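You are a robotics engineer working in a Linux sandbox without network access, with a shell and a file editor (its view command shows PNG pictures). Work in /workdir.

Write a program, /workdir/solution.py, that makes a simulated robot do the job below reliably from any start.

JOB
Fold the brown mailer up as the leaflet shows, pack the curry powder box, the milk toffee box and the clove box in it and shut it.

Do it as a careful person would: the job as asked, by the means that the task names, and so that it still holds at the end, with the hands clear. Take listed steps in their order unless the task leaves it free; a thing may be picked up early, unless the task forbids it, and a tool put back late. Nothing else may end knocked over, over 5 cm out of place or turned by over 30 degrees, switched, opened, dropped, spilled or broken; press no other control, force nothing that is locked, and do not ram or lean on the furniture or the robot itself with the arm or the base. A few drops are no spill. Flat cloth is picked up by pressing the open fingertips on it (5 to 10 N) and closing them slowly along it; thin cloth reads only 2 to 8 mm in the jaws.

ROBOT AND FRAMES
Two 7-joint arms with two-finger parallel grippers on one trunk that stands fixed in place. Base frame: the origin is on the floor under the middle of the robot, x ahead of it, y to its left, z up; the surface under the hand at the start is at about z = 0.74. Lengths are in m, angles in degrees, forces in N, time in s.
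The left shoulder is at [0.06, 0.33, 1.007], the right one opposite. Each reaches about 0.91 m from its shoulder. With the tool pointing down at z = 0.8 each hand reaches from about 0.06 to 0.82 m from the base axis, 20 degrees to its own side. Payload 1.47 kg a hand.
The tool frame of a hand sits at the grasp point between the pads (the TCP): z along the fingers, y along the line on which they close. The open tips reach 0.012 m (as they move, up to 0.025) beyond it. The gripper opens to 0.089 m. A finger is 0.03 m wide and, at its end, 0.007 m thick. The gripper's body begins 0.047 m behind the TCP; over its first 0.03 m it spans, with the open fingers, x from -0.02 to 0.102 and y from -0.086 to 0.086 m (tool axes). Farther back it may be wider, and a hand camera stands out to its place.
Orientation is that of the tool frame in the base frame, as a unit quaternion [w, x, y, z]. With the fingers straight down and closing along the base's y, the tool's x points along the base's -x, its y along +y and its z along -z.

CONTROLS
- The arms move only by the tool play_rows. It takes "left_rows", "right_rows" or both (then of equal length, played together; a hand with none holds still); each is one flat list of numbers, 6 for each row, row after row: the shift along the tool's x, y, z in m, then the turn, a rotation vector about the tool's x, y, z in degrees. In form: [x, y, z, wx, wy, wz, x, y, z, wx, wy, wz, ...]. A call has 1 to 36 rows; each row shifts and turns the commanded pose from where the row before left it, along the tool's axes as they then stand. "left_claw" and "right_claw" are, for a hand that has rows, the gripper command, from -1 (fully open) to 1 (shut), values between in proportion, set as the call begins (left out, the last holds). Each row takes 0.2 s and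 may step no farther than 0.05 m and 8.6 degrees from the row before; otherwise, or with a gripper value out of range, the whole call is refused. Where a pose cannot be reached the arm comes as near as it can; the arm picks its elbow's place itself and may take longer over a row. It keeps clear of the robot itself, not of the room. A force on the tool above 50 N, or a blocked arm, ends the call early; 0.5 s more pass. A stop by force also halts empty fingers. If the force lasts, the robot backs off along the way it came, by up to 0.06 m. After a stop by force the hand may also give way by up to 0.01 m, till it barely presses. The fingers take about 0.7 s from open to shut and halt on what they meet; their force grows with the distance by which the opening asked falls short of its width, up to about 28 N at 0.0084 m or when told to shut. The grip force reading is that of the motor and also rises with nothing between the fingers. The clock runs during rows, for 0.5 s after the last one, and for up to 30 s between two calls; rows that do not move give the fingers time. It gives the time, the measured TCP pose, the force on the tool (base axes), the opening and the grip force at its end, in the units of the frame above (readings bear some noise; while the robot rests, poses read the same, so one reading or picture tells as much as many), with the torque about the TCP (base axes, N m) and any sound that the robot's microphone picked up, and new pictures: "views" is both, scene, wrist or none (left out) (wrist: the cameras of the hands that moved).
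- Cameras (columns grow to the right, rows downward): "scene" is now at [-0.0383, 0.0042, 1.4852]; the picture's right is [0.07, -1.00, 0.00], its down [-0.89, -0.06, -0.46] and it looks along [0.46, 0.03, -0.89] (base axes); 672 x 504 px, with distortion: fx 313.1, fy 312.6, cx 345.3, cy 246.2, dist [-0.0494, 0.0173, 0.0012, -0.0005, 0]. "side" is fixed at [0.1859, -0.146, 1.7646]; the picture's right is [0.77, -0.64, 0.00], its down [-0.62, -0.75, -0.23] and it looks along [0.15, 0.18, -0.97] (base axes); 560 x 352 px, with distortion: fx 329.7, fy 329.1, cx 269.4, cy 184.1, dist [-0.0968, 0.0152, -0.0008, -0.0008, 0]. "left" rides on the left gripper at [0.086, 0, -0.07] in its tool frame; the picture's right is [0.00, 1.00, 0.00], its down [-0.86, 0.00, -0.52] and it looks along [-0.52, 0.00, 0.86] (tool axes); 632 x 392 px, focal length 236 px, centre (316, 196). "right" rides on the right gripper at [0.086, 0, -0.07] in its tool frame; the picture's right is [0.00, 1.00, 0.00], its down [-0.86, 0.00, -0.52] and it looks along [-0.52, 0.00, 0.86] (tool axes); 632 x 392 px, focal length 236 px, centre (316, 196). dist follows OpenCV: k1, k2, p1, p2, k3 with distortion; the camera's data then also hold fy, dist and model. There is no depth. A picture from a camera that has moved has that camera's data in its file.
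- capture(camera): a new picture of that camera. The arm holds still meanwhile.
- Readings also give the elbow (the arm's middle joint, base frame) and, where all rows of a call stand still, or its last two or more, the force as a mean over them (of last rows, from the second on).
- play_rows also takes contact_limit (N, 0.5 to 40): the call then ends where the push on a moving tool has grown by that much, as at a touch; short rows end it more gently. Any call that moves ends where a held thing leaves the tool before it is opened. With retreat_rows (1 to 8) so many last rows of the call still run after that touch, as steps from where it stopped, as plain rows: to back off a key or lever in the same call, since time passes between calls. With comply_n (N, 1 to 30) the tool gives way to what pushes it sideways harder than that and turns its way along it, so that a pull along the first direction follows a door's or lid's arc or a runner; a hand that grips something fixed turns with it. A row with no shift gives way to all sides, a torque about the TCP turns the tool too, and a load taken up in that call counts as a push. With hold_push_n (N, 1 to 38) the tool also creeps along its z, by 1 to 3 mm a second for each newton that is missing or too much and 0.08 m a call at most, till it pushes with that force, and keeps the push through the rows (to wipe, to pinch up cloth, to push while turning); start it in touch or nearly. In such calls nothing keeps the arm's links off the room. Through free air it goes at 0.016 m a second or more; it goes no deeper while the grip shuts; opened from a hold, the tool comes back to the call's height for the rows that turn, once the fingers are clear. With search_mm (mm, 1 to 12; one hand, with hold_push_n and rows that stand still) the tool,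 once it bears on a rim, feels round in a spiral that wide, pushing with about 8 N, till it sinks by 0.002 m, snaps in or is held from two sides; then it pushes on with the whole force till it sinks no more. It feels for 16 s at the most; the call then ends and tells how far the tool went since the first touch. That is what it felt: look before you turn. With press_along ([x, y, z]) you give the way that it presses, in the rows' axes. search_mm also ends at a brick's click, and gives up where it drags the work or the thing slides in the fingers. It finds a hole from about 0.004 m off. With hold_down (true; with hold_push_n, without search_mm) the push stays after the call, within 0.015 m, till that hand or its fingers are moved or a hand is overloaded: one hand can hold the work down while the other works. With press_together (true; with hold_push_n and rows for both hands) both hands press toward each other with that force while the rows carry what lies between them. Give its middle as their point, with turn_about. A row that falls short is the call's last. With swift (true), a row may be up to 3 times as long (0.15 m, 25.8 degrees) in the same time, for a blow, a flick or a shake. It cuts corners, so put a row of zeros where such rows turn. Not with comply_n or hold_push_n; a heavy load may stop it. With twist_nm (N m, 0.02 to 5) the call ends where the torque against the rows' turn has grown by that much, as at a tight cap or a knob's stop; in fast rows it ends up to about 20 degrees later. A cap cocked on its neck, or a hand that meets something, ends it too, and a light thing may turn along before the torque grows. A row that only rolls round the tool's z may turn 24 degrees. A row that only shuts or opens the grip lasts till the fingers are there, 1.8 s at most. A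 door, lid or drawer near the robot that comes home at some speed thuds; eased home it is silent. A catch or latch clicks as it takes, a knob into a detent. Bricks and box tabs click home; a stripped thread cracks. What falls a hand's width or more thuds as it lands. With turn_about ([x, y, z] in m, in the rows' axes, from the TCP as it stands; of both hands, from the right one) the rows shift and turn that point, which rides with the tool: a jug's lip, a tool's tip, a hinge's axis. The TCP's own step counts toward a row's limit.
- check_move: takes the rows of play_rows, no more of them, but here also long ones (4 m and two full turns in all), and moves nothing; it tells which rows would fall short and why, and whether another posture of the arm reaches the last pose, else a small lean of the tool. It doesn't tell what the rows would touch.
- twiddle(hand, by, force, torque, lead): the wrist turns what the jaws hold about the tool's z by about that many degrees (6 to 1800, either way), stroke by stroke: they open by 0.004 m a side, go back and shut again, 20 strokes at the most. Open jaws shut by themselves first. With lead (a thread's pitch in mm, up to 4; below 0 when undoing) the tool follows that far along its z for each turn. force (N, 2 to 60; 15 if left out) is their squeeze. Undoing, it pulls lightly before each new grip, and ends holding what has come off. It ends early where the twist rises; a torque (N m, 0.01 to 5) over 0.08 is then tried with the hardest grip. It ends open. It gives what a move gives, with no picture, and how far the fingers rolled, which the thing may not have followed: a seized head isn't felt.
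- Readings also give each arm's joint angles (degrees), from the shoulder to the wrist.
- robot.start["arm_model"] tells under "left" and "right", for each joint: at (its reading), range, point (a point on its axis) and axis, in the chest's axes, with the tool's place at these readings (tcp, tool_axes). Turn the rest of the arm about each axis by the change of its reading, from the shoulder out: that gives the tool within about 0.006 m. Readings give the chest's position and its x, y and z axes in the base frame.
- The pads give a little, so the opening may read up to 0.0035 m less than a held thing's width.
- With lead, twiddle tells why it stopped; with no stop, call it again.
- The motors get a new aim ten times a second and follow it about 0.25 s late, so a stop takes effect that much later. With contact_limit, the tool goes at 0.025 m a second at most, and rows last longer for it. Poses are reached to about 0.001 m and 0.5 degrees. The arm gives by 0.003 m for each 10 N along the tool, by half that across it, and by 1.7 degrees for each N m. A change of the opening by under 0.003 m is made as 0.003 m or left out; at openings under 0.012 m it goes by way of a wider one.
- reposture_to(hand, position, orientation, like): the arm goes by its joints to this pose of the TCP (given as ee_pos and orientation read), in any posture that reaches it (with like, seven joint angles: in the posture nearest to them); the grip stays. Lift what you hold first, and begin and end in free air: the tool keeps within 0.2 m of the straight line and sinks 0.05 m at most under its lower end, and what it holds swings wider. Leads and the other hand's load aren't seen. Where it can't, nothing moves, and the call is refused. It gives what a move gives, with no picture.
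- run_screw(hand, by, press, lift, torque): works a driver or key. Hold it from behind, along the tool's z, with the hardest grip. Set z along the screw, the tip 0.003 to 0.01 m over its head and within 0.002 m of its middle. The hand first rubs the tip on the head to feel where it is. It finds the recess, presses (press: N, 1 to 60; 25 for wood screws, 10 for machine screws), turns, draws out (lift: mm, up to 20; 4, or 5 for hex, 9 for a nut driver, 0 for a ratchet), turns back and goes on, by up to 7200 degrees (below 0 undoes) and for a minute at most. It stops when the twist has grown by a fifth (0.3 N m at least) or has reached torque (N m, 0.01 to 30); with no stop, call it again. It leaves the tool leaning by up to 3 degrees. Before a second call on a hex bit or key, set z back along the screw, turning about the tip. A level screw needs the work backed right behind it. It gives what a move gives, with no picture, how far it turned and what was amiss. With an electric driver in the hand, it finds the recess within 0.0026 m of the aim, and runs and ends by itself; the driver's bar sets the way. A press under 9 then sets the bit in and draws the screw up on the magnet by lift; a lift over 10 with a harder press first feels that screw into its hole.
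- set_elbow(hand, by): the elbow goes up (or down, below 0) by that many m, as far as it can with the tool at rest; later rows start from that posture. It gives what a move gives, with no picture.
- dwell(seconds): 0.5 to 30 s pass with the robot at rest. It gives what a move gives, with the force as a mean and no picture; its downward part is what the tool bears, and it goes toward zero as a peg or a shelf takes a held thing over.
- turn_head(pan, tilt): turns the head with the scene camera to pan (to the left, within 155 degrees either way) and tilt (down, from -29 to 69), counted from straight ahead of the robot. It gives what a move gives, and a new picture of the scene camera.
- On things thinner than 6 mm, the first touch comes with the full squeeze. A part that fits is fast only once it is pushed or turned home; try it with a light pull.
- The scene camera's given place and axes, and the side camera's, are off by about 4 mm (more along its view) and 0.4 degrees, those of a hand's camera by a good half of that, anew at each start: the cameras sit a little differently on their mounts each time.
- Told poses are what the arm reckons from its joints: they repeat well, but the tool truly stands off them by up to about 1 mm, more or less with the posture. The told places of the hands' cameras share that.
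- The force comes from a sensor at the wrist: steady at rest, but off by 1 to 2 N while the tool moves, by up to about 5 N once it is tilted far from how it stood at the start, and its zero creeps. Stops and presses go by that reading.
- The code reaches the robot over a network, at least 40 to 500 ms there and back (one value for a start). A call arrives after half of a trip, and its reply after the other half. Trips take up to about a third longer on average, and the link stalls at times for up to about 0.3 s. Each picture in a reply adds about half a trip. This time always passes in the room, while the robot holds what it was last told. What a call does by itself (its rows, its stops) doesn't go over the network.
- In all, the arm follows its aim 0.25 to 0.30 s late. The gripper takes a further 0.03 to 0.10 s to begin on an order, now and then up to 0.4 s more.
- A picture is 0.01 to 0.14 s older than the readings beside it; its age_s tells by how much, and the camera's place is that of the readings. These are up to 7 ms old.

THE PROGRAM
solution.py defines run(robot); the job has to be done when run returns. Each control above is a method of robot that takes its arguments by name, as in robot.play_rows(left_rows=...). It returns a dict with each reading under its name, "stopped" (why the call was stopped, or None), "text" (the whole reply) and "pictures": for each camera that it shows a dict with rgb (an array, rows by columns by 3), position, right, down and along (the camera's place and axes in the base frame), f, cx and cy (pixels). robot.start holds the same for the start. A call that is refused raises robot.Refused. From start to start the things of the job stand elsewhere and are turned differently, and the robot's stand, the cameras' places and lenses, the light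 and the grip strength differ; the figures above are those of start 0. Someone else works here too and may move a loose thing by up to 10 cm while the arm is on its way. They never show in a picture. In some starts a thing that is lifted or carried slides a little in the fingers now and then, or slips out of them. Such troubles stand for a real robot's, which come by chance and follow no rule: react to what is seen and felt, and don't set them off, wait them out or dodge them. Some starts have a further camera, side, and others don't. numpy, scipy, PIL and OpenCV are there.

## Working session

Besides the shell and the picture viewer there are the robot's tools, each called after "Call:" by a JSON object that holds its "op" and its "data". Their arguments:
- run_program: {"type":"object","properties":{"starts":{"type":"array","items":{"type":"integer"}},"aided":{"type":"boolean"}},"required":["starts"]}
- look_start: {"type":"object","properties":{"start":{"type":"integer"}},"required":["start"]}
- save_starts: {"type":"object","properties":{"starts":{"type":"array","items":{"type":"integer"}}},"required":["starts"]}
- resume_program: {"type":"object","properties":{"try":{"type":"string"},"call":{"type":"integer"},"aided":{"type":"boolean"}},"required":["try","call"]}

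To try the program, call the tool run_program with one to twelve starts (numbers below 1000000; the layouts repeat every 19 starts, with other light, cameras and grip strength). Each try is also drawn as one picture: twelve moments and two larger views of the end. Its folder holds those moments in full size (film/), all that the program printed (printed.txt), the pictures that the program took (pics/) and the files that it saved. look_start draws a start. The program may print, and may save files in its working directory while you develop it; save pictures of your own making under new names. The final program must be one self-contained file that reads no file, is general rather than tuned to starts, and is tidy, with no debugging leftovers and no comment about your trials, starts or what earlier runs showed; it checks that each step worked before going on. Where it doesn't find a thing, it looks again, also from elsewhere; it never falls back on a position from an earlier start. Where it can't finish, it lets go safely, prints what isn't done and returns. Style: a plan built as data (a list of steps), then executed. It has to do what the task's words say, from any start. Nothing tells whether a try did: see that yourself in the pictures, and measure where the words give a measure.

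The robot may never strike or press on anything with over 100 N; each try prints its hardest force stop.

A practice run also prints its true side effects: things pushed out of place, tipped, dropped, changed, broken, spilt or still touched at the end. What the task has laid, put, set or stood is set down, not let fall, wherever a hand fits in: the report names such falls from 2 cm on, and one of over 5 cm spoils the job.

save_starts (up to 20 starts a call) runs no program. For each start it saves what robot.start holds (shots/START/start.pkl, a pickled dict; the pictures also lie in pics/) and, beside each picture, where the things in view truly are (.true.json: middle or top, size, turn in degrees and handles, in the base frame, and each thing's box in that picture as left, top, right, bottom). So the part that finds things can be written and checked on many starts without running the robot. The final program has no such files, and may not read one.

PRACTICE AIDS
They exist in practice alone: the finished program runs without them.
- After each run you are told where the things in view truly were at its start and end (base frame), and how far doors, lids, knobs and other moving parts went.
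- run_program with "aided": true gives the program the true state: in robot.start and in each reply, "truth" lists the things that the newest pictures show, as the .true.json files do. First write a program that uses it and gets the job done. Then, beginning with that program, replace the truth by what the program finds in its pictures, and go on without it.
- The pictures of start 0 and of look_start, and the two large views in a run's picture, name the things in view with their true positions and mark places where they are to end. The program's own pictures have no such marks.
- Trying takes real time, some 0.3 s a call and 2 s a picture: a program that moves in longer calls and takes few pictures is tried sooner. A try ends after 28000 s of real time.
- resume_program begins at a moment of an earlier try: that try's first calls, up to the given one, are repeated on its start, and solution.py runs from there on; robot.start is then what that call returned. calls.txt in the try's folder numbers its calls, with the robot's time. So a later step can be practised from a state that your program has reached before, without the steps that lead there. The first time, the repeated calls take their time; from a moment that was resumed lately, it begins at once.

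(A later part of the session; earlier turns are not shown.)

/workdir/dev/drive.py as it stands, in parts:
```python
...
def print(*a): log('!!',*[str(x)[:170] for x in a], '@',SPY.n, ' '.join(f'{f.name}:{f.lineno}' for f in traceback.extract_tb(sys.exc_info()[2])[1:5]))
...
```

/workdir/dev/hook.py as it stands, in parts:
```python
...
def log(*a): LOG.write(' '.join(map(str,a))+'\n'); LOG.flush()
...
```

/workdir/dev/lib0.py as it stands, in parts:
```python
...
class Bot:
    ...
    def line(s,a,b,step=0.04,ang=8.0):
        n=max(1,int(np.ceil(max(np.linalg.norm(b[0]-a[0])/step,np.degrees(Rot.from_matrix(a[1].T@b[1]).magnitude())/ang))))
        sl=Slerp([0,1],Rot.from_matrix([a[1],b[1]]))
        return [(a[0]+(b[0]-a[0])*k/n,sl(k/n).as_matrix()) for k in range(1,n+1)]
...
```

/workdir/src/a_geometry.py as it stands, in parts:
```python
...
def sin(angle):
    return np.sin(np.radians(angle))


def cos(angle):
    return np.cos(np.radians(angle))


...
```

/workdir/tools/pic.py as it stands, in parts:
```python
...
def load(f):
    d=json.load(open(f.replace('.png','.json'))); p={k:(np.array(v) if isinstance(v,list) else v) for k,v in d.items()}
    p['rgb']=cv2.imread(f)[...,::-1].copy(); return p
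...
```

```bash
cd /workdir && for s in 1 4 13 2 3 8 12; do R=runs/053_start$s; echo "### $s"; awk '/^== 2/{f=1} f' $R/log.txt | grep "pry\|lift_edge" | head -17 | tail -12 | sed -E 's/^[0-9]+ (p|l)[a-z_]+ l\[([-0-9.]+) +[-0-9.]+ +([-0-9.]+) ?\] F\[([-0-9.]+) +[-0-9.]+ +([-0-9.]+) ?\].*/\1(\2,\3|\4,\5)/' | tr '\n' ' '; echo; done; grep -n "ERR" runs/053_start14/log.txt | cut -c1-170 | head -5; sed -n '/^== 1/,/^== 2/p' runs/053_start14/log.txt | head -22 | cut -c1-150
```

```text
### 1
p(298.7,1.1|2.7,0.1) p(297.9,5.7|2.6,1.) p(296.8,5.5|2.6,1.) p(294.5,6.|2.8,0.8) p(293.2,1.1|2.4,0.2) l(293.,2.6|2.2,0.) l(288.9,32.7|2.4,-0.4) l(282.7,60.7|1.5,-0.2) l(273.7,87.8|1.7,-0.6) l(262.9,112.9|1.5,-0.6) l(238.7,134.9|0.1,0.1) p(305.6,32.7|0.1,0.1) 
### 4
p(297.1,1.8|2.,-0.3) p(296.1,5.8|2.2,1.2) p(294.8,5.7|2.3,0.5) p(292.5,6.|2.3,-0.3) p(291.3,3.1|2.4,-0.3) l(291.2,3.5|1.7,-0.9) l(287.5,33.9|1.2,-0.7) l(282.3,63.|1.5,-0.7) l(271.1,88.6|0.2,-0.7) l(247.,114.2|0.1,-0.6) l(218.9,136.9|0.,-0.5) p(305.4,32.6|-0.1,-0.3) 
### 13
p(297.1,1.7|2.2,-0.4) p(295.5,6.3|3.2,0.) p(295.7,6.1|3.1,0.1) p(294.8,6.8|3.8,-0.2) p(293.1,0.5|2.9,0.1) l(293.,2.4|3.5,-0.4) l(290.6,32.7|2.7,-0.2) l(280.8,60.4|0.1,-0.3) l(258.1,87.2|0.,-0.5) l(232.8,112.1|0.,-0.3) l(203.,133.9|0.3,-0.3) p(304.3,32.1|-0.3,-0.4) 
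### 2
p(298.,0.9|2.3,0.1) p(297.4,6.|3.3,-0.2) p(295.7,6.5|2.7,0.) p(293.4,5.7|3.6,0.6) p(291.8,1.4|2.3,-0.3) l(292.1,3.5|1.7,-0.1) l(288.5,32.9|1.2,-0.4) l(282.7,61.8|2.6,-0.2) l(275.3,88.|0.2,-0.1) l(251.9,113.5|0.3,0.) l(225.9,135.9|0.6,-0.1) p(305.1,32.4|0.3,0.2) 
### 3
p(297.9,0.6|2.8,0.) p(297.1,5.3|2.9,0.2) p(296.3,5.7|4.,0.) p(293.6,5.6|2.,-0.2) p(293.,0.4|3.1,-0.2) l(292.4,1.7|1.8,-0.1) l(289.2,32.7|2.5,-0.1) l(283.3,61.|2.3,-0.2) l(275.6,86.8|1.6,-0.5) l(261.2,112.5|0.3,0.2) l(233.8,134.5|0.1,0.1) p(305.5,31.5|0.1,0.2) 
### 8
p(298.2,0.7|2.6,-0.3) p(297.2,5.5|2.5,0.) p(295.6,5.7|3.8,-0.3) p(292.7,6.1|2.3,-0.4) p(291.3,1.1|2.,-0.3) l(291.7,3.5|1.1,-0.3) l(287.,32.8|1.5,-0.4) l(281.6,61.3|1.3,-0.7) l(273.4,87.7|2.1,-0.6) l(257.6,113.6|-0.1,-0.2) l(231.4,135.2|0.1,-0.3) p(306.,32.2|0.,0.1) 
### 12
p(298.3,0.8|2.7,0.3) p(297.4,6.2|3.4,0.) p(296.1,6.|3.6,0.1) p(294.3,5.5|3.6,0.7) p(293.2,1.3|2.7,0.3) l(292.9,3.1|3.3,0.) l(288.6,32.8|1.6,-0.1) l(282.9,61.9|2.6,0.2) l(275.,88.1|1.,-0.5) l(262.,113.3|0.4,0.5) l(233.7,135.6|0.1,0.4) p(305.2,32.3|0.2,0.8) 
112:116 perch l[-19.5 149.4 199.5] F[0.2 -0.4 -0.1] ERR[1 -1 -1 22 0 0] J[160 25 -175 141 2 63 -175]  
135:136 perch l[-3.3 127.2 200.3] F[0.6 -0.3 -0.3] g0.0 ERR[17 -23 0 22 0 0] J[155 39 -165 150 10 68 -175] (30)  
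137:138 raise_back_wall l[-2.8 133.8 200.9] F[0.6 -0.4 -0.2] g40.0 ERR[-317 169 1 17 0 0] J[165 38 -175 150 3 68 -176] (30)  
142:142 perch l[-3.5 134. 278.5] F[0.3 -0.5 -0.2] g0.0 ERR[17 -16 0 0 0 -1] J[164 39 -175 138 2 81 -176] (30)  
143:143 perch l[-3.5 132.9 277.8] F[0.3 -0.5 -0.2] ERR[16 -17 8 17 0 -1] J[164 39 -175 138 3 81 -176] (30)  
== 1 raise the front wall n 22 t 42
23 perch r[-19.3 -150.2 318.8] F[-0.2 -0.1 0.5] g0.0  
24 perch r[-19.7 -149.6 199.5] F[0.1 0.1 0.7]  
   >> 25 r [416.6 273.8   4.6] err [ 0.6 -0.8 -0.3] sup 0.99 [0.1 0.2 0.1] 
26 perch l[-20.9 149.7 320.1] F[0.1 -0.1 -0.4] g0.0  
27 perch l[-21.4 150.1 199.9] F[0.2 -0.1 0. ]  
28 raise_front_wall l[29.7 20.2 99.8] F[1. 0.8 -1.4]  
30 pin l[28.1 19.2 39.5] F[0.7 1. -1.5]  
31 pin l[28.7 19.8 13. ] F[0.9 0.9 -1.2]  
32 pin l[28.9 19. 7.2] F[1.1 0.8 0.1] TOUCH 
33 pin l[28.9 19. 5.4] F[-7. 1.5 21.9]  
   >> 34 r [416.8 274.    4.6] err [ 0.4 -0.6 -0.2] sup 0.85 [0.2 0.3 0.1] 
35 raise_front_wall (27) r[-139.3 -42.1 59. ] F[0.2 0.4 0.6] g40.0  
36 pry (26) r[-141.4 -41.6 30.3] F[-0.4 -0.3 0. ] g40.0  
37 pry (26) r[-141.6 -40.9 6. ] F[0.1 -0.3 0.1]  
38 pry (26) r[-141.7 -40.7 -0.6] F[-0. -0.1 0. ] TOUCH 
39 pry (26) r[-140.4 -41. 0.2] F[-0.1 -0.1 0. ]  
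40 pry (26) r[-133.9 -40.9 0.4] F[-0.3 0.2 -0.2] TOUCH 
41 pry (26) r[-131.5 -40.7 0.3] F[-2.1 -0.4 0.1] STOP stopped in row 4 (left hand): the force on the tool passed its limit at 50 N (the readings 
!! raise the front wall: stopped in row 4 (left hand): the force on the tool passed its limit at 50 N (the readings are from after the stop); the comm
42 let_go r[-132.3 -40.4 0.2] F[-0. -0.2 -0.1] g40.0  
43 let_go r[-131.3 -40.2 70.9] F[-0. -0.2 0. ]  
```

```bash
cd /workdir && cat tools/r.sh; sed -n 1,40p dev/x3.py; python3 - <<'E'
import pickle,numpy as np
S=pickle.load(open('shots/9/start.pkl','rb')); m=S['arm_model']['left']
np.set_printoptions(precision=3,suppress=True)
print(m.keys() if hasattr(m,'keys') else m)
for j in m['joints']: print(j['range'],np.array(j['point']),np.array(j['axis']))
print(m['tcp'])
E
```

```text
# usage: r.sh run start step [until] : build solution.py that resumes at this step of that run
cd /workdir; python3 - "$@" <<'PY'
import sys,glob,base64,zlib,pickle,os,re
run=[r for r in glob.glob(f'runs/{int(sys.argv[1]):03d}_*') if re.search(r'start%s(\D|$)'%sys.argv[2],r)][0]; z=open(f'{run}/state_{int(sys.argv[3]):02d}.z','rb').read()
src=''.join(open(f).read() for f in sorted(glob.glob('src/*.py'))+['dev/hook.py','dev/drive.py'])
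until=sys.argv[4] if len(sys.argv)>4 else '99'
src=src.replace('#RESUME_HERE',f"RESUME='{base64.b64encode(z).decode()}'; UNTIL={until}")
open('solution.py','w').write(src); compile(src,'s','exec')
print('try',os.path.basename(run),'call',pickle.loads(zlib.decompress(z))['n'],len(z))
PY
import pickle
def run(robot):
    job=Job(robot); L=open('log.txt','w'); F=Frame(0,0,740,0)
    def check(hand,*poses):
        rows=[]; aim=hand.aim
        for pose in poses:
            axes=attitude(*aim[3:]); rows+=(axes.T@(pose-aim)[:3]/1000).tolist()+Rotation.from_matrix(axes.T@attitude(*pose[3:])).as_rotvec(degrees=True).tolist(); aim=pose
        return robot.check_move(**{hand.name+'_rows':rows})
    job.arms.play({job.left:[Stance(job.left,F,-180)(330,420,320)],job.right:[Stance(job.right,F,180)(330,40,200)]},{job.right:70,job.left:0},exact=False)
    S=Stance(job.right,F,198,gap=70)
    r=check(job.right,S(174,142,20),S(174,142,8),S(174,142,0.8)); print(r.keys(),r['text'],file=L)
    for y in (60,140,200):
        for az in (150,180,210):
            xs=range(210,149,-5); r=check(job.right,S(230,y,20,azimuth=az),*(S(x,y,0.8,azimuth=az) for x in xs)); print(y,az,r['text'][:200].replace('\n',' '),file=L)
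    job.right.go(Stance(job.right,F,180)(330,-150,300))
    job.left.go(Stance(job.left,F,-180)(330,320,200))
    for az,lean,z in ((-180,(0,0),200),(-180,(0,14),180),(-180,(-10,0),20),(-135,(0,8),9),(-180,(-8,20),70)):
      for y in (260,330,400):
        S=Stance(job.left,F,az,lean); r=check(job.left,*(S(x,y,z) for x in range(330,149,-10))); print(az,lean,z,y,r['text'][:200].replace('\n',' '),file=L)
    p=Stance(job.right,F,180)(330,-150,330)
    job.arms.call('reposture_to',hand='right',position=(p[:3]/1000).tolist(),orientation=np.roll(Rotation.from_matrix(attitude(*p[3:])).as_quat(),1).tolist(),like=[70,0,-40,120,0,80,-140]); print(job.arms.reply['text'],file=L)
    L.close()
dict_keys(['at', 'range', 'point', 'axis', 'slides', 'tcp', 'tool_axes'])Traceback (most recent call last):
  File "<stdin>", line 5, in <module>
KeyError: 'joints'
```

```bash
cd /workdir && cat >/tmp/j.py <<'E'
import pickle,sys,numpy as np
np.set_printoptions(suppress=True,linewidth=200,precision=0)
T=pickle.load(open(f'/workdir/runs/{sys.argv[1]}/track.pkl','rb')); a,b=int(sys.argv[3]),int(sys.argv[4])
for n,who,h,p,g,J,e,m in T:
    if h[0]==sys.argv[2] and a<=n<=b: print(n,who[:10],np.round(p).astype(int),'J',np.round(J).astype(int),'e',np.round(e*1000).astype(int))
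E
cp /tmp/j.py tools/j.py; python3 tools/j.py 053_start14 l 20 116 | awk 'NR<=14 || NR%3==0'; python3 - <<'E'
import pickle,numpy as np
S=pickle.load(open('shots/9/start.pkl','rb')); m=S['arm_model']['left']
np.set_printoptions(precision=3,suppress=True)
P=np.array(m['point']); print(m['range']); print(P,m['tcp'])
print(np.linalg.norm(P[3]-P[1]),np.linalg.norm(P[5]-P[3]),np.linalg.norm(np.array(m['tcp'])-P[5]))
E
```

```text
26 perch [ 384  421 1085 -180    0    0] J [  66  -56  -47  120  -38  102 -155] e [   5  549 1201]
27 perch [ 383  422  964 -180    0    0] J [  63  -62  -58  138  -48   89 -152] e [ -12  570 1169]
28 raise_fron [447 311 860   5   5  35] J [ 52  12 -68 133  46  70 -40] e [ 147  298 1290]
30 pin [445 310 799   4   5  36] J [ 29  17 -43 134  52  63 -47] e [ 185  302 1276]
31 pin [446 310 773   4   5  36] J [ 27  22 -41 133  56  62 -51] e [ 206  294 1264]
32 pin [446 310 767   5   5  36] J [ 26  23 -40 133  57  62 -52] e [ 211  293 1261]
33 pin [446 310 765   4   5  36] J [ 26  24 -40 133  58  63 -53] e [ 214  293 1259]
46 let_go [448 310 766   4   5  36] J [ 25  24 -39 133  58  62 -53] e [ 214  294 1259]
47 let_go [453 352 821   4   5  36] J [ 23  17 -44 130  48  68 -48] e [ 187  315 1276]
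48 let_go [ 454  351 1028    4    5   36] J [ 25  -7 -44 117  27  87 -21] e [  75  363 1302]
49 perch [ 384  423 1035    4    0    0] J [ 17 -31 -26 131 -14  78   2] e [ -40  385 1282]
50 perch [ 385  423 1035 -180    0    0] J [  61  -56  -50  128  -40   94 -156] e [ -13  545 1199]
56 perch [ 387  422 1035 -180    0    0] J [  61  -56  -50  128  -40   94 -156] e [ -11  545 1201]
57 perch [ 387  422  965 -180    0    0] J [  60  -57  -57  138  -45   85 -155] e [ -18  551 1190]
58 raise_fron [452 312 860   5   5  35] J [ 43  10 -59 132  44  68 -38] e [ 146  311 1291]
62 pin [448 312 768   5   5  35] J [ 35  27 -50 132  61  66 -54] e [ 217  268 1253]
77 let_go [455 355 820   4   4  36] J [ 32  21 -54 129  51  72 -51] e [ 197  294 1269]
80 perch [ 388  421 1035 -180    0    0] J [  68  -61  -51  127  -44   98 -151] e [   6  569 1176]
88 raise_fron [454 312 860   5   5  36] J [  92  -20 -104  134   17   55  -17] e [ 115  442 1277]
92 pin [450 311 767   5   5  36] J [ 134  -21 -146  135   31   45  -33] e [ 183  416 1264]
115 perch [390 422 964   5   0   0] J [ 126   30 -146  141   18   66  -27] e [  20  224 1282]
[[-175.0, 175.0], [-116.0, 118.0], [-175.0, 175.0], [-3.0, 181.0], [-175.0, 175.0], [-95.0, 178.0], [-175.0, 175.0]]
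[[ 0.06   0.33   0.   ]
 [ 0.06   0.33   0.   ]
 [-0.014  0.389  0.277]
 [ 0.032  0.369  0.294]
 [ 0.351  0.225  0.304]
 [ 0.351  0.225  0.304]
 [ 0.42   0.192  0.207]] [0.42, 0.1923, 0.0576]
0.2976697666878516 0.35112927818682393 0.2582540415947058
```

```bash
cd /workdir && awk '$1>=352 && $1<=402 || /^!!/ || ($1==">>" && $2>=352 && $2<=402)' runs/053_start13/log.txt | cut -c1-165 | head -48
```

```text
352 pry (20) r[-0.2 -241.1 0.2] F[-0.3 -0.5 -0.1] TOUCH 
353 pry (20) r[-0.3 -240.9 -0.2] F[-0.7 -2.9 0.2]  
354 pry (20) r[1.8 -239.6 4.9] F[-0. -3.9 0.5]  
355 pry (20) r[-1.8 -238. 5.1] F[-0. -4. 0.5]  
356 pry (20) r[1.6 -236.5 4.4] F[-0.6 -3.1 0.2]  
357 pry (20) r[0.1 -234.6 2.1] F[0.6 -1.8 -0.1]  
358 lift_side_wall (19) r[-0.6 -214.7 13.2] F[0.1 -0.5 0.2]  
359 lift_side_wall (19) r[-0.3 -204. 37.2] F[-0.1 -0.5 -0.1]  
360 lift_side_wall (20) r[-0.1 -156.6 97.1] F[-0.5 -1.2 -0.4]  
361 lift_side_wall (20) r[-2. -152.7 97. ] F[-0.3 -1.3 0.2] g0.0  
362 lift_side_wall (20) r[-2.1 -115.3 91.6] F[-0.3 -1.1 0.7]  
363 lift_side_wall (20) r[-1. -73.5 68.4] F[-1.7 -0.1 3.5]  
364 fold_right_wall (19) r[-0.7 -73.4 67.6] F[-1.4 -0.4 3.7]  
365 lock_side_wall (18) r[1.3 -73.7 69.3] F[-0.9 -0.3 2.3] ERR[4 -14 -7 -1 0 0] J[175 -73 -92 104 -81 85 -81]  
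!! fold and lock the right wall: the right hand did not get where it was sent @ 365 fold_right_wall:1236 lock_side_wall:1175 go:447 play:572
366 let_go (19) r[1.4 -73.8 69.4] F[-1.1 -0.2 2.6] g0.0  
367 let_go (19) r[-7.9 -74.5 137.4] F[-0.2 -0.4 0. ]  
368 let_go (17) r[-6.3 -75.4 236.2] F[-0.5 -0.3 0. ]  
369 perch (19) r[-20.1 -149.7 270.1] F[-0.4 0. -0.2] g0.0  
370 let_go l[-2. 94.2 9. ] F[2. 0.6 5.1]  
371 let_go l[-2.3 94.3 8.9] F[-0.3 -0.1 -0.2] g25.2  
372 let_go l[-19. 94.3 73.6] F[-0.3 -0.1 -0.3]  
373 let_go l[-19.1 95. 270.9] F[-0.1 -0.4 -0.2]  
374 perch l[-19.1 150.3 271. ] F[-0.1 -0.1 -0.2] g0.0  
   >> 375 r [393.9 199.6   0.5] err [ 0.9 -1.4 -0.5] sup 0.98 [0.3 2.7 0.2] lFE=90 lI=92 lO=90 lTop=88 Lid=10 rFE=85 rI=1 rTop=41
   >> 376 r [393.9 199.5   0.5] err [ 0.9 -1.5 -0.5] sup 0.99 [0.3 2.7 0.2] lFE=90 lI=92 lO=90 lTop=88 Lid=10 rFE=85 rI=1 rTop=41
377 stand_aside l[2.8 269.1 320.6] F[-0.3 0. -0.3] r[-1.3 -269.5 318.9] F[-0.2 -0.2 -0.1]  
379 perch r[-19.2 -149.7 319.8] F[0.3 -0.7 -0.1] g0.0  
380 perch r[-20.6 -149.1 270.1] F[-0.2 -0.1 0.1]  
   >> 381 r [393.9 201.3   0.5] err [ 0.7 -0.1 -0.2] sup 1.00 [0.3 2.6 0.2] B=87 F=89 Lid=10 rBE=84 rFE=85 rI=1 rO=49 rTop=41
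   >> 382 r [393.9 201.2   0.5] err [ 0.7 -0.2 -0.3] sup 0.99 [0.3 2.6 0.2] B=87 F=89 Lid=10 rBE=84 rFE=85 rI=1 rO=49 rTop=41
   >> 383 r [393.9 201.5   0.4] err [ 0.7  0.1 -0.3] sup 0.98 [0.3 2.5 0.2] B=87 F=89 Lid=10 rBE=84 rFE=85 rI=1 rO=49 rTop=41
   >> 384 r [393.9 201.2   0.5] err [ 0.7 -0.3 -0.3] sup 0.99 [0.3 2.6 0.2] B=87 F=89 Lid=10 rBE=84 rFE=85 rI=1 rO=49 rTop=41
!! checking after: fold and lock the right wall: the mailer does not look as it should @ 384 side_wall_locked:1501 look:800
385 perch l[-19.6 150.6 319.8] F[0. 0.1 -0.2] g0.0  
386 perch l[-19.2 150.6 269.1] F[-0.3 0. -0.2]  
   >> 387 r [393.9 206.6   0.3] err [ 0.9  5.6 -0.7] sup 0.88 [0.3 0.8 0.2] lFE=90 lI=92 lO=90 lTop=88 Lid=10 rFE=85 rI=1 rTop=41
388 perch r[-19.4 -150.5 270.1] F[-0.5 -0.2 0.1] g0.0  
389 perch r[-18.8 -150.3 199.8] F[0.3 -0.2 -0.4]  
   >> 390 r [393.9 200.9   0.3] err [ 0.8 -0.6 -0.4] sup 0.90 [0.2 1.4 0.2] F=89 lTop=88 Lid=10 rBE=84 rFE=85 rI=1 rO=49 rTop=41
391 perch l[-19.5 150.7 269.7] F[-0.1 0.3 -0.3] g0.0  
392 perch l[-20.1 151.2 199.3] F[0.1 0.2 0. ]  
   >> 393 l [395.  201.4   0.3] err [ 2.   0.4 -0.7] sup 0.82 [0.2 0.3 0.2] lFE=90 lI=92 lO=90 lTop=88 Lid=10 rFE=85 rI=1 rTop=41
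394 grip_side_wall l[-3.3 92.9 78.8] F[-0.1 -0.1 0. ] g30.0  
395 grip_side_wall l[-3.3 93. 9.4] F[-0.3 -0.3 -0.2]  
396 grasp l[-3.3 93.1 9.1] F[-0.3 -0.2 -0.3] g9.1  
397 fold_right_wall l[0.1 92.3 5.8] F[-4.8 0.4 17.5]  
   >> 398 r [532.9 256.4  33.1] err [137.3  54.6  32.8] sup 0.19 [1.6 2.1 1.1] B=88 F=89 lBE=90 lFE=90 lI=92 lO=90 lTop=89 Lid=10 rI=1
```

```bash
cd /workdir && ls runs/053_start14 | grep -v "^cap_\|^state" ; sed -n 38,44p runs/053_start14/calls.txt | cut -c1-400; sed -n 69,73p runs/053_start14/calls.txt | cut -c1-300;  sed -n 397,401p runs/053_start13/calls.txt | cut -c1-300; grep -l "STOP.*left hand\|STOP.*right hand" runs/*/log.txt | tail; grep -h "STOP" runs/0[45]*/log.txt | cut -c1-140 | tail -12
```

```text
calls.txt
film
film.png
log.txt
pics
printed.txt
rows.pkl
solution.py
track.pkl
38 68.4 s play_rows
39 69.3 s play_rows
40 70.9 s play_rows
41 72.1 s play_rows
42 73.4 s play_rows
43 75.4 s play_rows
44 77.6 s play_rows
69 117.7 s play_rows
70 119.5 s play_rows
71 120.8 s play_rows
72 122.1 s play_rows
73 124.1 s play_rows
397 984.6 s play_rows
398 984.8 s capture
399 988.5 s play_rows
400 990.2 s play_rows
401 992.4 s play_rows
runs/045_start9/log.txt
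runs/049_start7/log.txt
runs/051_start13/log.txt
runs/053_start13/log.txt
runs/053_start14/log.txt
44 pry r[-132.2 -39.9 0.4] F[-2.4 -0.5 0.4] STOP stopped in row 4 (left hand): the force on the tool passed its limit at 50 N (the readings 
206 let_go_of_wall (6) r[-55.9 -41.9 3.9] F[-1.7 -1.2 21.1] g28.8 STOP stopped in row 1 (right hand): the force on the tool passed its limit
350 perch l[-19. 149.6 226.6] F[-0.5 -0.6 1.3] g0.0 STOP stopped in row 3 (left hand): the force on the tool passed its limit at 50 N (the r
358 perch l[-19.1 150.7 226.6] F[-0.2 -0.8 1.6] g0.0 STOP stopped in row 4 (left hand): the force on the tool passed its limit at 50 N (the 
366 perch l[-18.9 149.6 226.6] F[-0.2 -1.2 1.6] g0.0 STOP stopped in row 4 (left hand): the force on the tool passed its limit at 50 N (the 
399 let_go (19) r[-19. -145. 199.7] F[-0.2 -0.4 -0.2] g0.0 STOP stopped in row 3 (left hand): the force on the tool passed its limit at 50 N
41 pry (26) r[-131.5 -40.7 0.3] F[-2.1 -0.4 0.1] STOP stopped in row 4 (left hand): the force on the tool passed its limit at 50 N (the read
71 pry (25) r[-132.2 -40.6 -0.4] F[-2.7 -0.4 0.5] STOP stopped in row 4 (left hand): the force on the tool passed its limit at 50 N (the rea
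```

```bash
cd /workdir && grep -B6 -A3 "STOP" runs/045_start9/log.txt | cut -c1-140 | head -12; grep -B4 -A2 "STOP" runs/049_start7/log.txt | cut -c1-140|head -8; sed -n '/^41 pry/,/^48 /p' runs/053_start14/log.txt | cut -c1-110 | head -10;  sed -n '/^399 /,/^404 /p' runs/053_start13/log.txt | cut -c1-110; cat runs/053_start14/printed.txt | head -5; ls runs/053_start14/film
```

```text
38 raise_front_wall r[-140.3 -41.7 150.1] F[0.3 -0.4 -0.1] g39.9  
39 pry r[-141.6 -41.4 32.1] F[0.2 -0.6 0.3] g39.9  
40 pry r[-141.7 -41.1 6.4] F[0.1 -0.6 0.1]  
41 pry r[-141.4 -41.6 -0.3] F[-0. -0.7 0.8] TOUCH 
42 pry r[-141. -40.5 -0.2] F[-0.1 -0.7 0.4]  
43 pry r[-133.3 -40.5 0.5] F[-0. 0.1 0.1] TOUCH 
44 pry r[-132.2 -39.9 0.4] F[-2.4 -0.5 0.4] STOP stopped in row 4 (left hand): the force on the tool passed its limit at 50 N (the readings 
== FAILED ^^^^^^^^^^^^^^^^^^^^^^
  File "solution.py", line 439, in push
    self.go(*poses, hold_push_n=force, press_along=along.tolist(), exact=False, **options)
202 lift_side_wall l[1.2 161. 97.8] F[-0.6 1.5 0.4] (23)  
203 lift_side_wall l[-1.8 158.2 99. ] F[-0.2 1.1 0.3] g0.0 (22)  
204 lift_side_wall l[-1. 116.4 93.5] F[-0.8 1.3 0.4] (23)  
205 lift_side_wall l[-1.6 73.8 68.3] F[-1.9 3.5 6.5] (22)  
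206 let_go_of_wall (6) r[-55.9 -41.9 3.9] F[-1.7 -1.2 21.1] g28.8 STOP stopped in row 1 (right hand): the force on the tool passed its limit
== FAILED ~~^^^^^^^^^^^^^^^^^^^
  File "solution.py", line 1116, in fold_left_wall
41 pry (26) r[-131.5 -40.7 0.3] F[-2.1 -0.4 0.1] STOP stopped in row 4 (left hand): the force on the tool pass
!! raise the front wall: stopped in row 4 (left hand): the force on the tool passed its limit at 50 N (the rea
42 let_go r[-132.3 -40.4 0.2] F[-0. -0.2 -0.1] g40.0  
43 let_go r[-131.3 -40.2 70.9] F[-0. -0.2 0. ]  
44 let_go r[-131.9 -40.4 196.8] F[0.3 -0.1 -0.3]  
45 perch r[-19.7 -149.9 269.8] F[-0.1 0.1 -0.2] g0.0  
46 let_go l[31.2 19.3 6.2] F[0.6 1. 2.4] g0.0  
47 let_go l[39.4 60.1 61.3] F[0.9 0.8 -1.2]  
48 let_go l[40.1 59.4 268.9] F[0.9 0.7 -1.4]  
399 let_go (19) r[-19. -145. 199.7] F[-0.2 -0.4 -0.2] g0.0 STOP stopped in row 3 (left hand): the force on the
!! letting go: stopped in row 3 (left hand): the force on the tool passed its limit at 50 N (the readings are 
400 let_go l[0.8 92.4 5.4] F[0.3 0.1 1.6] g25.2  
401 let_go l[-12.9 92.7 73.8] F[-0.1 0. -0.3]  
402 let_go l[-13.4 92.3 269.7] F[-0.2 0.2 -0.2]  
403 perch l[-19.4 150.4 269.8] F[-0.3 0.1 -0.3] g0.0  
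404 let_go r[-19.7 -145. 199.6] F[-0.3 0. -0.2] g0.0  
00_0s.png
01_12s.png
02_42s.png
03_60s.png
04_86s.png
05_110s.png
06_141s.png
07_171s.png
08_215s.png
09_254s.png
10_316s.png
11_370s.png
```

```bash
cd /workdir && cat >/tmp/k.py <<'E'
import pickle,glob,numpy as np
np.set_printoptions(suppress=True,linewidth=200,precision=0)
for r in sorted(glob.glob('runs/05[13]_*')+glob.glob('runs/045_start9')):
    try: T=pickle.load(open(r+'/track.pkl','rb'))
    except Exception as e: continue
    P=[t for t in T if t[1]=='pin' and t[2]=='left']
    if len(P)>3:
        n,who,h,p,g,J,e,m=P[3]; print(r[5:],n,np.round(p).astype(int),'J',np.round(J).astype(int),'e',np.round(e*1000).astype(int))
E
python3 /tmp/k.py; python3 tools/j.py 053_start13 r 340 366 | awk 'NR%3==0'; python3 tools/j.py 053_start4 r 200 210 | tail -4; python3 tools/j.py 053_start7 l 196 206 | tail -6; grep -h ERR runs/053_start4/log.txt runs/053_start7/log.txt | cut -c1-150 | head -6
```

```text
045_start9 36 [383 189 764  -8   5  35] J [ 36  10 -28 149  66  45 -57] e [ 151  293 1288]
051_start1 30 [438 172 765 -35  27  25] J [ 29  28 -22 120  42  67 -56] e [ 227  258 1242]
051_start13 30 [450 202 765  10   1  36] J [ 30  18 -26 138  68  49 -42] e [ 187  282 1272]
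051_start14 30 [445 312 765   4   5  36] J [ 19  22 -33 133  55  60 -52] e [ 211  308 1263]
051_start3 30 [359 256 765  19  -4  36] J [  2   2  -5 159  69  40 -47] e [ 121  333 1298]
051_start4 37 [502 223 765 -23  21  30] J [ 145  -38 -141  114    8   56  -27] e [ 255  425 1211]
051_start7 37 [422 129 765   1   6  36] J [ 23  16  -7 139  66  43 -40] e [ 183  285 1275]
051_start9 37 [383 188 765  -8  12  34] J [ 29  12 -22 144  57  50 -48] e [ 166  294 1283]
053_start1 33 [440 173 765 -35  26  25] J [ 35  29 -28 120  44  69 -57] e [ 225  245 1240]
053_start12 33 [358 130 765   5   4  36] J [ 24   7  -4 152  75  37 -43] e [ 141  297 1291]
053_start13 33 [450 203 765  10   1  37] J [ 28  18 -25 138  67  49 -42] e [ 189  285 1272]
053_start14 33 [446 310 765   4   5  36] J [ 26  24 -40 133  58  63 -53] e [ 214  293 1259]
053_start2 33 [328 231 765  18  -4  36] J [ 22  -3 -19 164  73  37 -47] e [  98  333 1302]
053_start3 33 [358 255 765  20  -5  36] J [ 22   2 -26 159  69  40 -46] e [ 121  330 1298]
053_start4 33 [480 231 764 -23  21  30] J [ 20  31 -22 116  43  68 -54] e [ 246  283 1235]
053_start7 33 [354 128 765   1   6  36] J [ 18   7   2 152  72  37 -43] e [ 143  300 1291]
053_start8 33 [361 222 765   5   4  36] J [ 38   7 -36 153  64  46 -49] e [ 140  307 1293]
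053_start9 33 [373 191 766  -8  12  34] J [ 29  11 -22 146  56  50 -49] e [ 160  297 1286]
348 pry [394 -50 795  87   0   0] J [ 160  -22 -121  134  -31   39  -24] e [ 201 -333 1269]
351 pry [394 -49 763  87   0   0] J [ 162  -30 -124  133  -43   38  -16] e [ 235 -341 1247]
354 pry [400 -41 768  94   8   0] J [ 158  -39 -118  126  -40   49  -27] e [ 267 -364 1218]
357 pry [395 -36 765  91   0   0] J [ 159  -35 -119  131  -49   42  -15] e [ 254 -354 1232]
360 lift_side_ [394  42 860  90   0   0] J [ 164  -36 -108  116  -40   58  -14] e [ 250 -332 1236]
363 lift_side_ [389 125 833 180  -8   0] J [175 -73 -92 104 -81  85 -81] e [ 344 -300 1091]
366 let_go [392 125 834 180  -8   0] J [175 -73 -92 104 -81  85 -81] e [ 344 -301 1092]
207 fold_ear [466 -32 904  -5 -26 -38] J [ 154    2 -116  139  104   14  -54] e [  92 -293 1301]
208 fold_ear [466   9 799  -5 -26 -38] J [ 176  -27 -138  124  163    8 -130] e [ 232 -308 1249]
209 fold_ear [467  30 780  -5 -26 -39] J [ 176  -34 -138  120  175    9 -146] e [ 260 -311 1227]
210 let_go [466  30 780  -5 -26 -39] J [ 176  -34 -138  120  175    9 -146] e [ 260 -311 1227]
201 fold_ear [420 288 773  10 -29  36] J [-113   78   62  156  -98   22   44] e [ -10  617 1044]
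202 fold_ear [353 222 770  35 -19  41] J [-114   78   60  165  -98   27   74] e [ -15  616 1042]
203 fold_ear [353 222 770  35 -19  41] J [-114   78   60  165  -98   27   74] e [ -15  616 1043]
204 fold_ear [360 282 771  27 -24  34] J [-123   70   63  166  -96   25   59] e [ -54  595 1082]
205 fold_ear [355 291 783  27 -24  33] J [-128   68   66  169  -88   25   52] e [ -73  581 1096]
206 let_go [355 291 783  27 -24  34] J [-128   68   66  169  -88   25   52] e [ -73  581 1096]
49 raise_front_wall (26) r[-23.3 -39.6 35.5] F[-6.7 -1.2 6.6] ERR[0 2 7 0 0 -1] J[87 48 -41 88 36 57 -122]  
141 raise_back_wall l[125.6 -34.8 48.7] F[-0.2 -0.1 -0.5] ERR[-4 0 -6 0 0 0] J[-20 24 43 120 -19 49 35] (30)  
181 raise_back_wall l[125.8 -34.9 48.3] F[-0.2 -0.2 -0.3] ERR[-4 0 -7 0 0 0] J[-21 23 43 121 -18 48 36] (30)  
209 fold_ear (25) r[91.6 -133.1 23.3] F[-0.1 0.2 -0.5] ERR[0 -8 7 0 0 -1] J[176 -34 -138 120 175 9 -146]  
213 perch (24) r[7.4 -157.4 268.9] F[0. 0.1 -0.4] g0.0 ERR[24 -13 -2 0 -8 -13] J[175 -48 -86 87 125 -82 -89]  
205 fold_ear l[25.4 134.5 24.5] F[-0.4 0.8 0.2] ERR[24 -49 -68 1 -1 0] J[-128 68 66 169 -88 25 52] (24)  
```

```bash
cd /workdir && cat tools/joints.py | head -30; python3 -c "import matplotlib; print(matplotlib.__version__)"
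```

```text
import pickle,numpy as np,glob,sys,collections
np.set_printoptions(suppress=True,precision=0,linewidth=200)
D=collections.defaultdict(list)
for run in sum([glob.glob(f'/workdir/runs/{int(a):03d}_*') for a in sys.argv[1:]],[]):
    try: T=pickle.load(open(run+'/track.pkl','rb'))
    except: continue
    for n,who,h,pose,g,j,el,place in T:
        if j[5]<-60 and who!='fold_ear': break
        D[who,h[0]].append(j)
for k,v in D.items():
    v=np.array(v); print(f'{k[0][:16]:16s}',k[1],' '.join(f'{a:4.0f}:{b:<4.0f}' for a,b in zip(v.min(0),v.max(0))))Traceback (most recent call last):
  File "<string>", line 1, in <module>
    import matplotlib; print(matplotlib.__version__)
    ^^^^^^^^^^^^^^^^^
ModuleNotFoundError: No module named 'matplotlib'
```

```bash
cd /workdir && cat >tools/jplot.py <<'E'
import pickle,sys,numpy as np,cv2,re
rows=[]
for run in sys.argv[1:]:
    T=pickle.load(open(f'/workdir/runs/{run}/track.pkl','rb')); steps=[(int(m[1]),int(m[2])) for m in re.finditer(r'^== (\d+) .* n (\d+) t',open(f'/workdir/runs/{run}/log.txt').read(),re.M)]
    ims=[]
    for h in('left','right'):
        im=np.full((240,760,3),255,np.uint8); X=lambda n:int(n*1.25); Y=lambda a:int(120-a*.62)
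        for a in(-175,-90,0,90,175): cv2.line(im,(0,Y(a)),(760,Y(a)),(200,200,200),1)
        for i,n in steps: cv2.line(im,(X(n),0),(X(n),240),(180,180,180),1); cv2.putText(im,str(i),(X(n)+2,236),0,.4,(0,0,0),1)
        P=[t for t in T if t[2]==h]
        for j,c in enumerate([(0,0,255),(0,160,0),(255,0,0),(0,0,0),(0,190,220),(200,0,200),(160,160,160)]):
            cv2.polylines(im,[np.array([(X(t[0]),Y(t[5][j])) for t in P],np.int32)],False,c,1)
        cv2.putText(im,run+' '+h,(600,10),0,.4,(0,0,0),1); ims.append(im)
    rows.append(np.hstack(ims))
cv2.imwrite('/workdir/pics/a.png',np.vstack(rows))
E
python3 tools/jplot.py 053_start1 053_start4 053_start13 051_start9
```

```text
(no output)
```

View /workdir/pics/a.png

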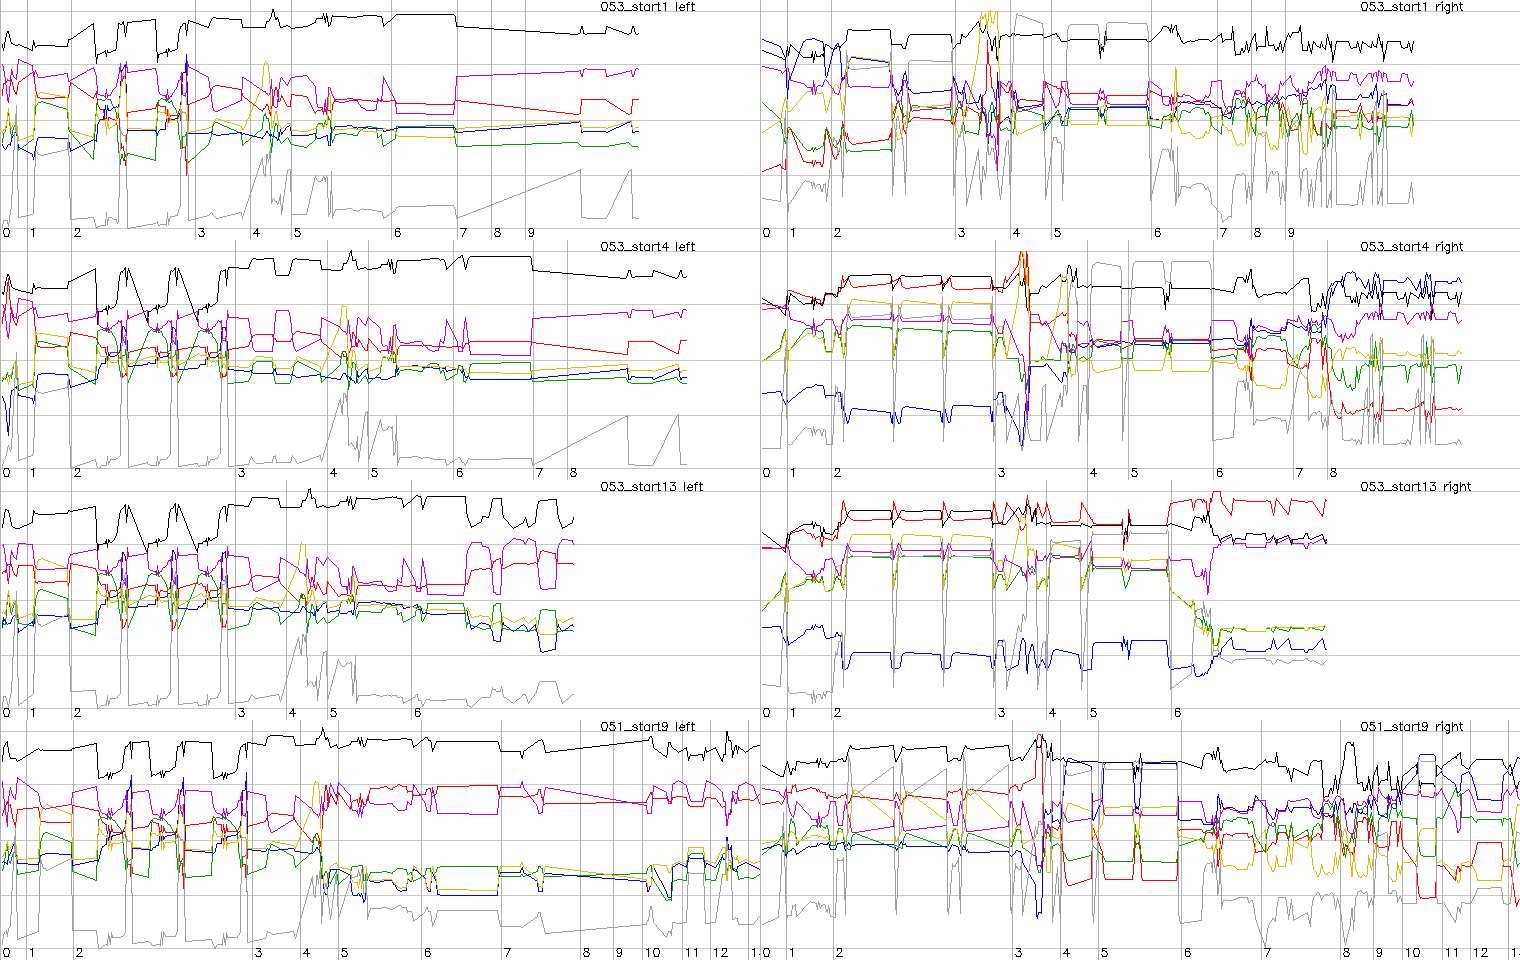

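```bash
cd /workdir && cat >tools/kin.py <<'E'
import pickle,numpy as np
from scipy.spatial.transform import Rotation as Rot
S0=pickle.load(open('/workdir/shots/9/start.pkl','rb'))
def attitude(az,lu,lv): return Rot.from_rotvec([-lv,lu,0],degrees=True).as_matrix()@Rot.from_euler('z',az,degrees=True).as_matrix()@np.diag([1.,-1,-1])
def rot(a,t):
    K=np.array([[0,-a[2],a[1]],[a[2],0,-a[0]],[-a[1],a[0],0]]); return np.eye(3)+np.sin(t)*K+(1-np.cos(t))*K@K
class Arm:
    def __init__(s,h):
        m=S0['arm_model'][h]; s.at=np.array(m['at'],float); s.P=np.array(m['point'])+[0,0,1.007]; s.A=np.array(m['axis'],float); s.A/=np.linalg.norm(s.A,axis=1)[:,None]
        s.tcp=np.array(m['tcp'])+[0,0,1.007]; R=np.array(m['tool_axes']).T; u,_,v=np.linalg.svd(R); s.R=u@v; s.lim=np.array(m['range'])
    def fk(s,q):
        R=np.eye(3); t=np.zeros(3); A=np.zeros((7,3)); P=np.zeros((7,3))
        for i in range(7):
            A[i]=R@s.A[i]; P[i]=R@s.P[i]+t; Q=rot(s.A[i],np.radians(q[i]-s.at[i])); t=t+R@(s.P[i]-Q@s.P[i]); R=R@Q
        p=R@s.tcp+t
        return p,R@s.R,np.vstack([np.cross(A,p-P).T,A.T]),P
    def ik(s,q,pose,W=np.ones(7),it=4,damp=1e-3):
        g=pose[:3]/1000; G=attitude(*pose[3:]); q=q.copy()
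        for _ in range(it):
            p,R,J,_=s.fk(q); e=np.r_[g-p,Rot.from_matrix(G@R.T).as_rotvec()]
            d=W*(J.T@np.linalg.solve((J*W)@J.T+damp**2*np.eye(6),e)); q=np.clip(q+np.degrees(d)/max(1,abs(d).max()/.4),*s.lim.T)
        return q
    def null(s,q): return np.linalg.svd(s.fk(q)[2])[2][-1]
ARM={h:Arm(h) for h in('left','right')}
E
cat >/tmp/k.py <<'E'
import sys; sys.path.insert(0,'/workdir/tools')
from kin import *
np.set_printoptions(suppress=True,linewidth=200,precision=2)
print(ARM['left'].A[:3],ARM['right'].A[:3])
run='runs/053_start4'
T=pickle.load(open(run+'/track.pkl','rb')); Rw=pickle.load(open(run+'/rows.pkl','rb'))
for h in('right',):
    A=ARM[h]; tr={t[0]:t for t in T if t[2]==h}; ns=sorted(tr); k=0
    for st,n,hh,P,g,m in Rw:
        if hh!=h or n+1 not in tr or len(P)>36: continue
        prev=[x for x in ns if x<=n]
        if not prev: continue
        q=tr[prev[-1]][5].copy(); q0=q.copy(); t=tr[n+1]
        if np.linalg.norm(t[3][:3]-P[-1][:3])>3: continue
        for p in P: q=A.ik(q,p)
        nv=A.null(t[5]); nv*=np.sign(nv[0]); k+=1
        if 5<k<22 or 190<n<209: print(n+1,t[1][:8].ljust(8),len(P),'J',np.round(t[5]).astype(int),'moved',np.round(np.linalg.norm(t[5]-q0)),'null resid',np.round((t[5]-q)@nv,1),'rest',np.round(np.linalg.norm((t[5]-q)-((t[5]-q)@nv)*nv),1),nv)
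E
python3 /tmp/k.py
```

```text
[[ 0.    0.   -1.  ]
 [ 0.62  0.78  0.  ]
 [ 0.25 -0.2  -0.95]] [[ 0.    0.    1.  ]
 [-0.82  0.57  0.  ]
 [-0.1  -0.15  0.98]]
24 perch    3 J [ 112   17  -65  107   17   66 -138] moved 27.0 null resid -1.0 rest 0.4 [ 0.49  0.32 -0.64 -0.02  0.39  0.1  -0.28]
35 raise_fr 7 J [ 104   46  -48   90   38   61 -112] moved 52.0 null resid -0.3 rest 0.9 [ 0.36  0.31 -0.59 -0.05  0.54  0.24 -0.28]
36 pry      3 J [ 103   48  -46   91   40   58 -109] moved 6.0 null resid -1.1 rest 0.5 [ 0.37  0.3  -0.57 -0.05  0.55  0.25 -0.28]
37 pry      6 J [ 102   51  -44   92   41   55 -110] moved 4.0 null resid -0.9 rest 0.6 [ 0.37  0.29 -0.56 -0.05  0.56  0.26 -0.28]
38 pry      3 J [ 102   52  -45   91   42   55 -110] moved 2.0 null resid 1.7 rest 0.5 [ 0.36  0.3  -0.56 -0.05  0.56  0.27 -0.28]
39 pry      1 J [ 102   52  -45   92   42   55 -110] moved 0.0 null resid -0.1 rest 0.5 [ 0.36  0.3  -0.56 -0.05  0.56  0.27 -0.28]
41 pry      4 J [ 101   51  -44   92   42   55 -112] moved 1.0 null resid -0.2 rest 1.1 [ 0.37  0.29 -0.56 -0.05  0.56  0.26 -0.28]
43 pry      16 J [  95   55  -42   81   37   66 -107] moved 37.0 null resid -1.9 rest 0.8 [ 0.35  0.27 -0.6  -0.05  0.56  0.23 -0.27]
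44 pry      16 J [ 101   45  -40  101   42   42 -121] moved 37.0 null resid -2.3 rest 0.5 [ 0.41  0.26 -0.54 -0.06  0.57  0.24 -0.31]
45 pry      6 J [  97   49  -40   91   38   54 -114] moved 19.0 null resid -1.0 rest 1.0 [ 0.39  0.26 -0.57 -0.05  0.56  0.23 -0.29]
48 lift_edg 10 J [  97   45  -42   92   35   56 -113] moved 2.0 null resid -0.6 rest 0.5 [ 0.4   0.27 -0.59 -0.05  0.54  0.21 -0.29]
52 perch    7 J [ 108   15  -60  107   14   66 -114] moved 42.0 null resid -1.1 rest 0.4 [ 0.55  0.25 -0.68 -0.02  0.33  0.07 -0.24]
53 perch    3 J [ 106   14  -57  107   13   66 -136] moved 22.0 null resid 1.2 rest 0.3 [ 0.58  0.22 -0.69 -0.01  0.3   0.05 -0.22]
58 perch    1 J [ 105   14  -57  107   13   66 -137] moved 2.0 null resid -0.5 rest 0.2 [ 0.58  0.22 -0.69 -0.01  0.3   0.06 -0.22]
60 grip_fro 16 J [106  44 -58 101  50  52 -42] moved 107.0 null resid 0.4 rest 0.1 [ 0.32  0.38 -0.53 -0.06  0.54  0.32 -0.26]
61 grip_fro 11 J [102  48 -52 102  54  47 -44] moved 11.0 null resid -1.8 rest 0.2 [ 0.35  0.35 -0.53 -0.06  0.54  0.34 -0.25]
192 grasp    5 J [110  36 -53 118  54  42 -71] moved 0.0 null resid 0.0 rest 0.6 [ 0.42  0.35 -0.53 -0.06  0.49  0.32 -0.27]
193 make_roo 7 J [109  37 -53 118  54  42 -68] moved 3.0 null resid -0.6 rest 0.3 [ 0.42  0.35 -0.53 -0.06  0.49  0.33 -0.27]
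194 make_roo 3 J [109  37 -53 117  54  43 -68] moved 1.0 null resid -0.1 rest 0.7 [ 0.42  0.35 -0.53 -0.06  0.49  0.33 -0.27]
195 make_roo 7 J [120  27 -68 115  40  53 -58] moved 30.0 null resid 1.3 rest 0.4 [ 0.35  0.42 -0.51 -0.05  0.52  0.27 -0.32]
196 perch    4 J [134  18 -91 116  21  65 -56] moved 37.0 null resid -1.5 rest 1.4 [ 0.07 -0.58  0.16  0.04 -0.61 -0.19  0.46]
197 perch    12 J [ 124    2  -76  117    3   63 -132] moved 82.0 null resid -2.1 rest 1.2 [ 0.67  0.11 -0.71 -0.    0.13  0.01 -0.1 ]
207 fold_ear 30 J [ 154    2 -116  139  104   14  -54] moved 147.0 null resid 7.3 rest 1.1 [ 0.71 -0.06 -0.7  -0.01  0.   -0.05 -0.03]
208 fold_ear 5 J [ 176  -27 -138  124  163    8 -130] moved 107.0 null resid -8.1 rest 4.1 [ 0.38  0.17 -0.31  0.05 -0.48  0.07  0.7 ]
```

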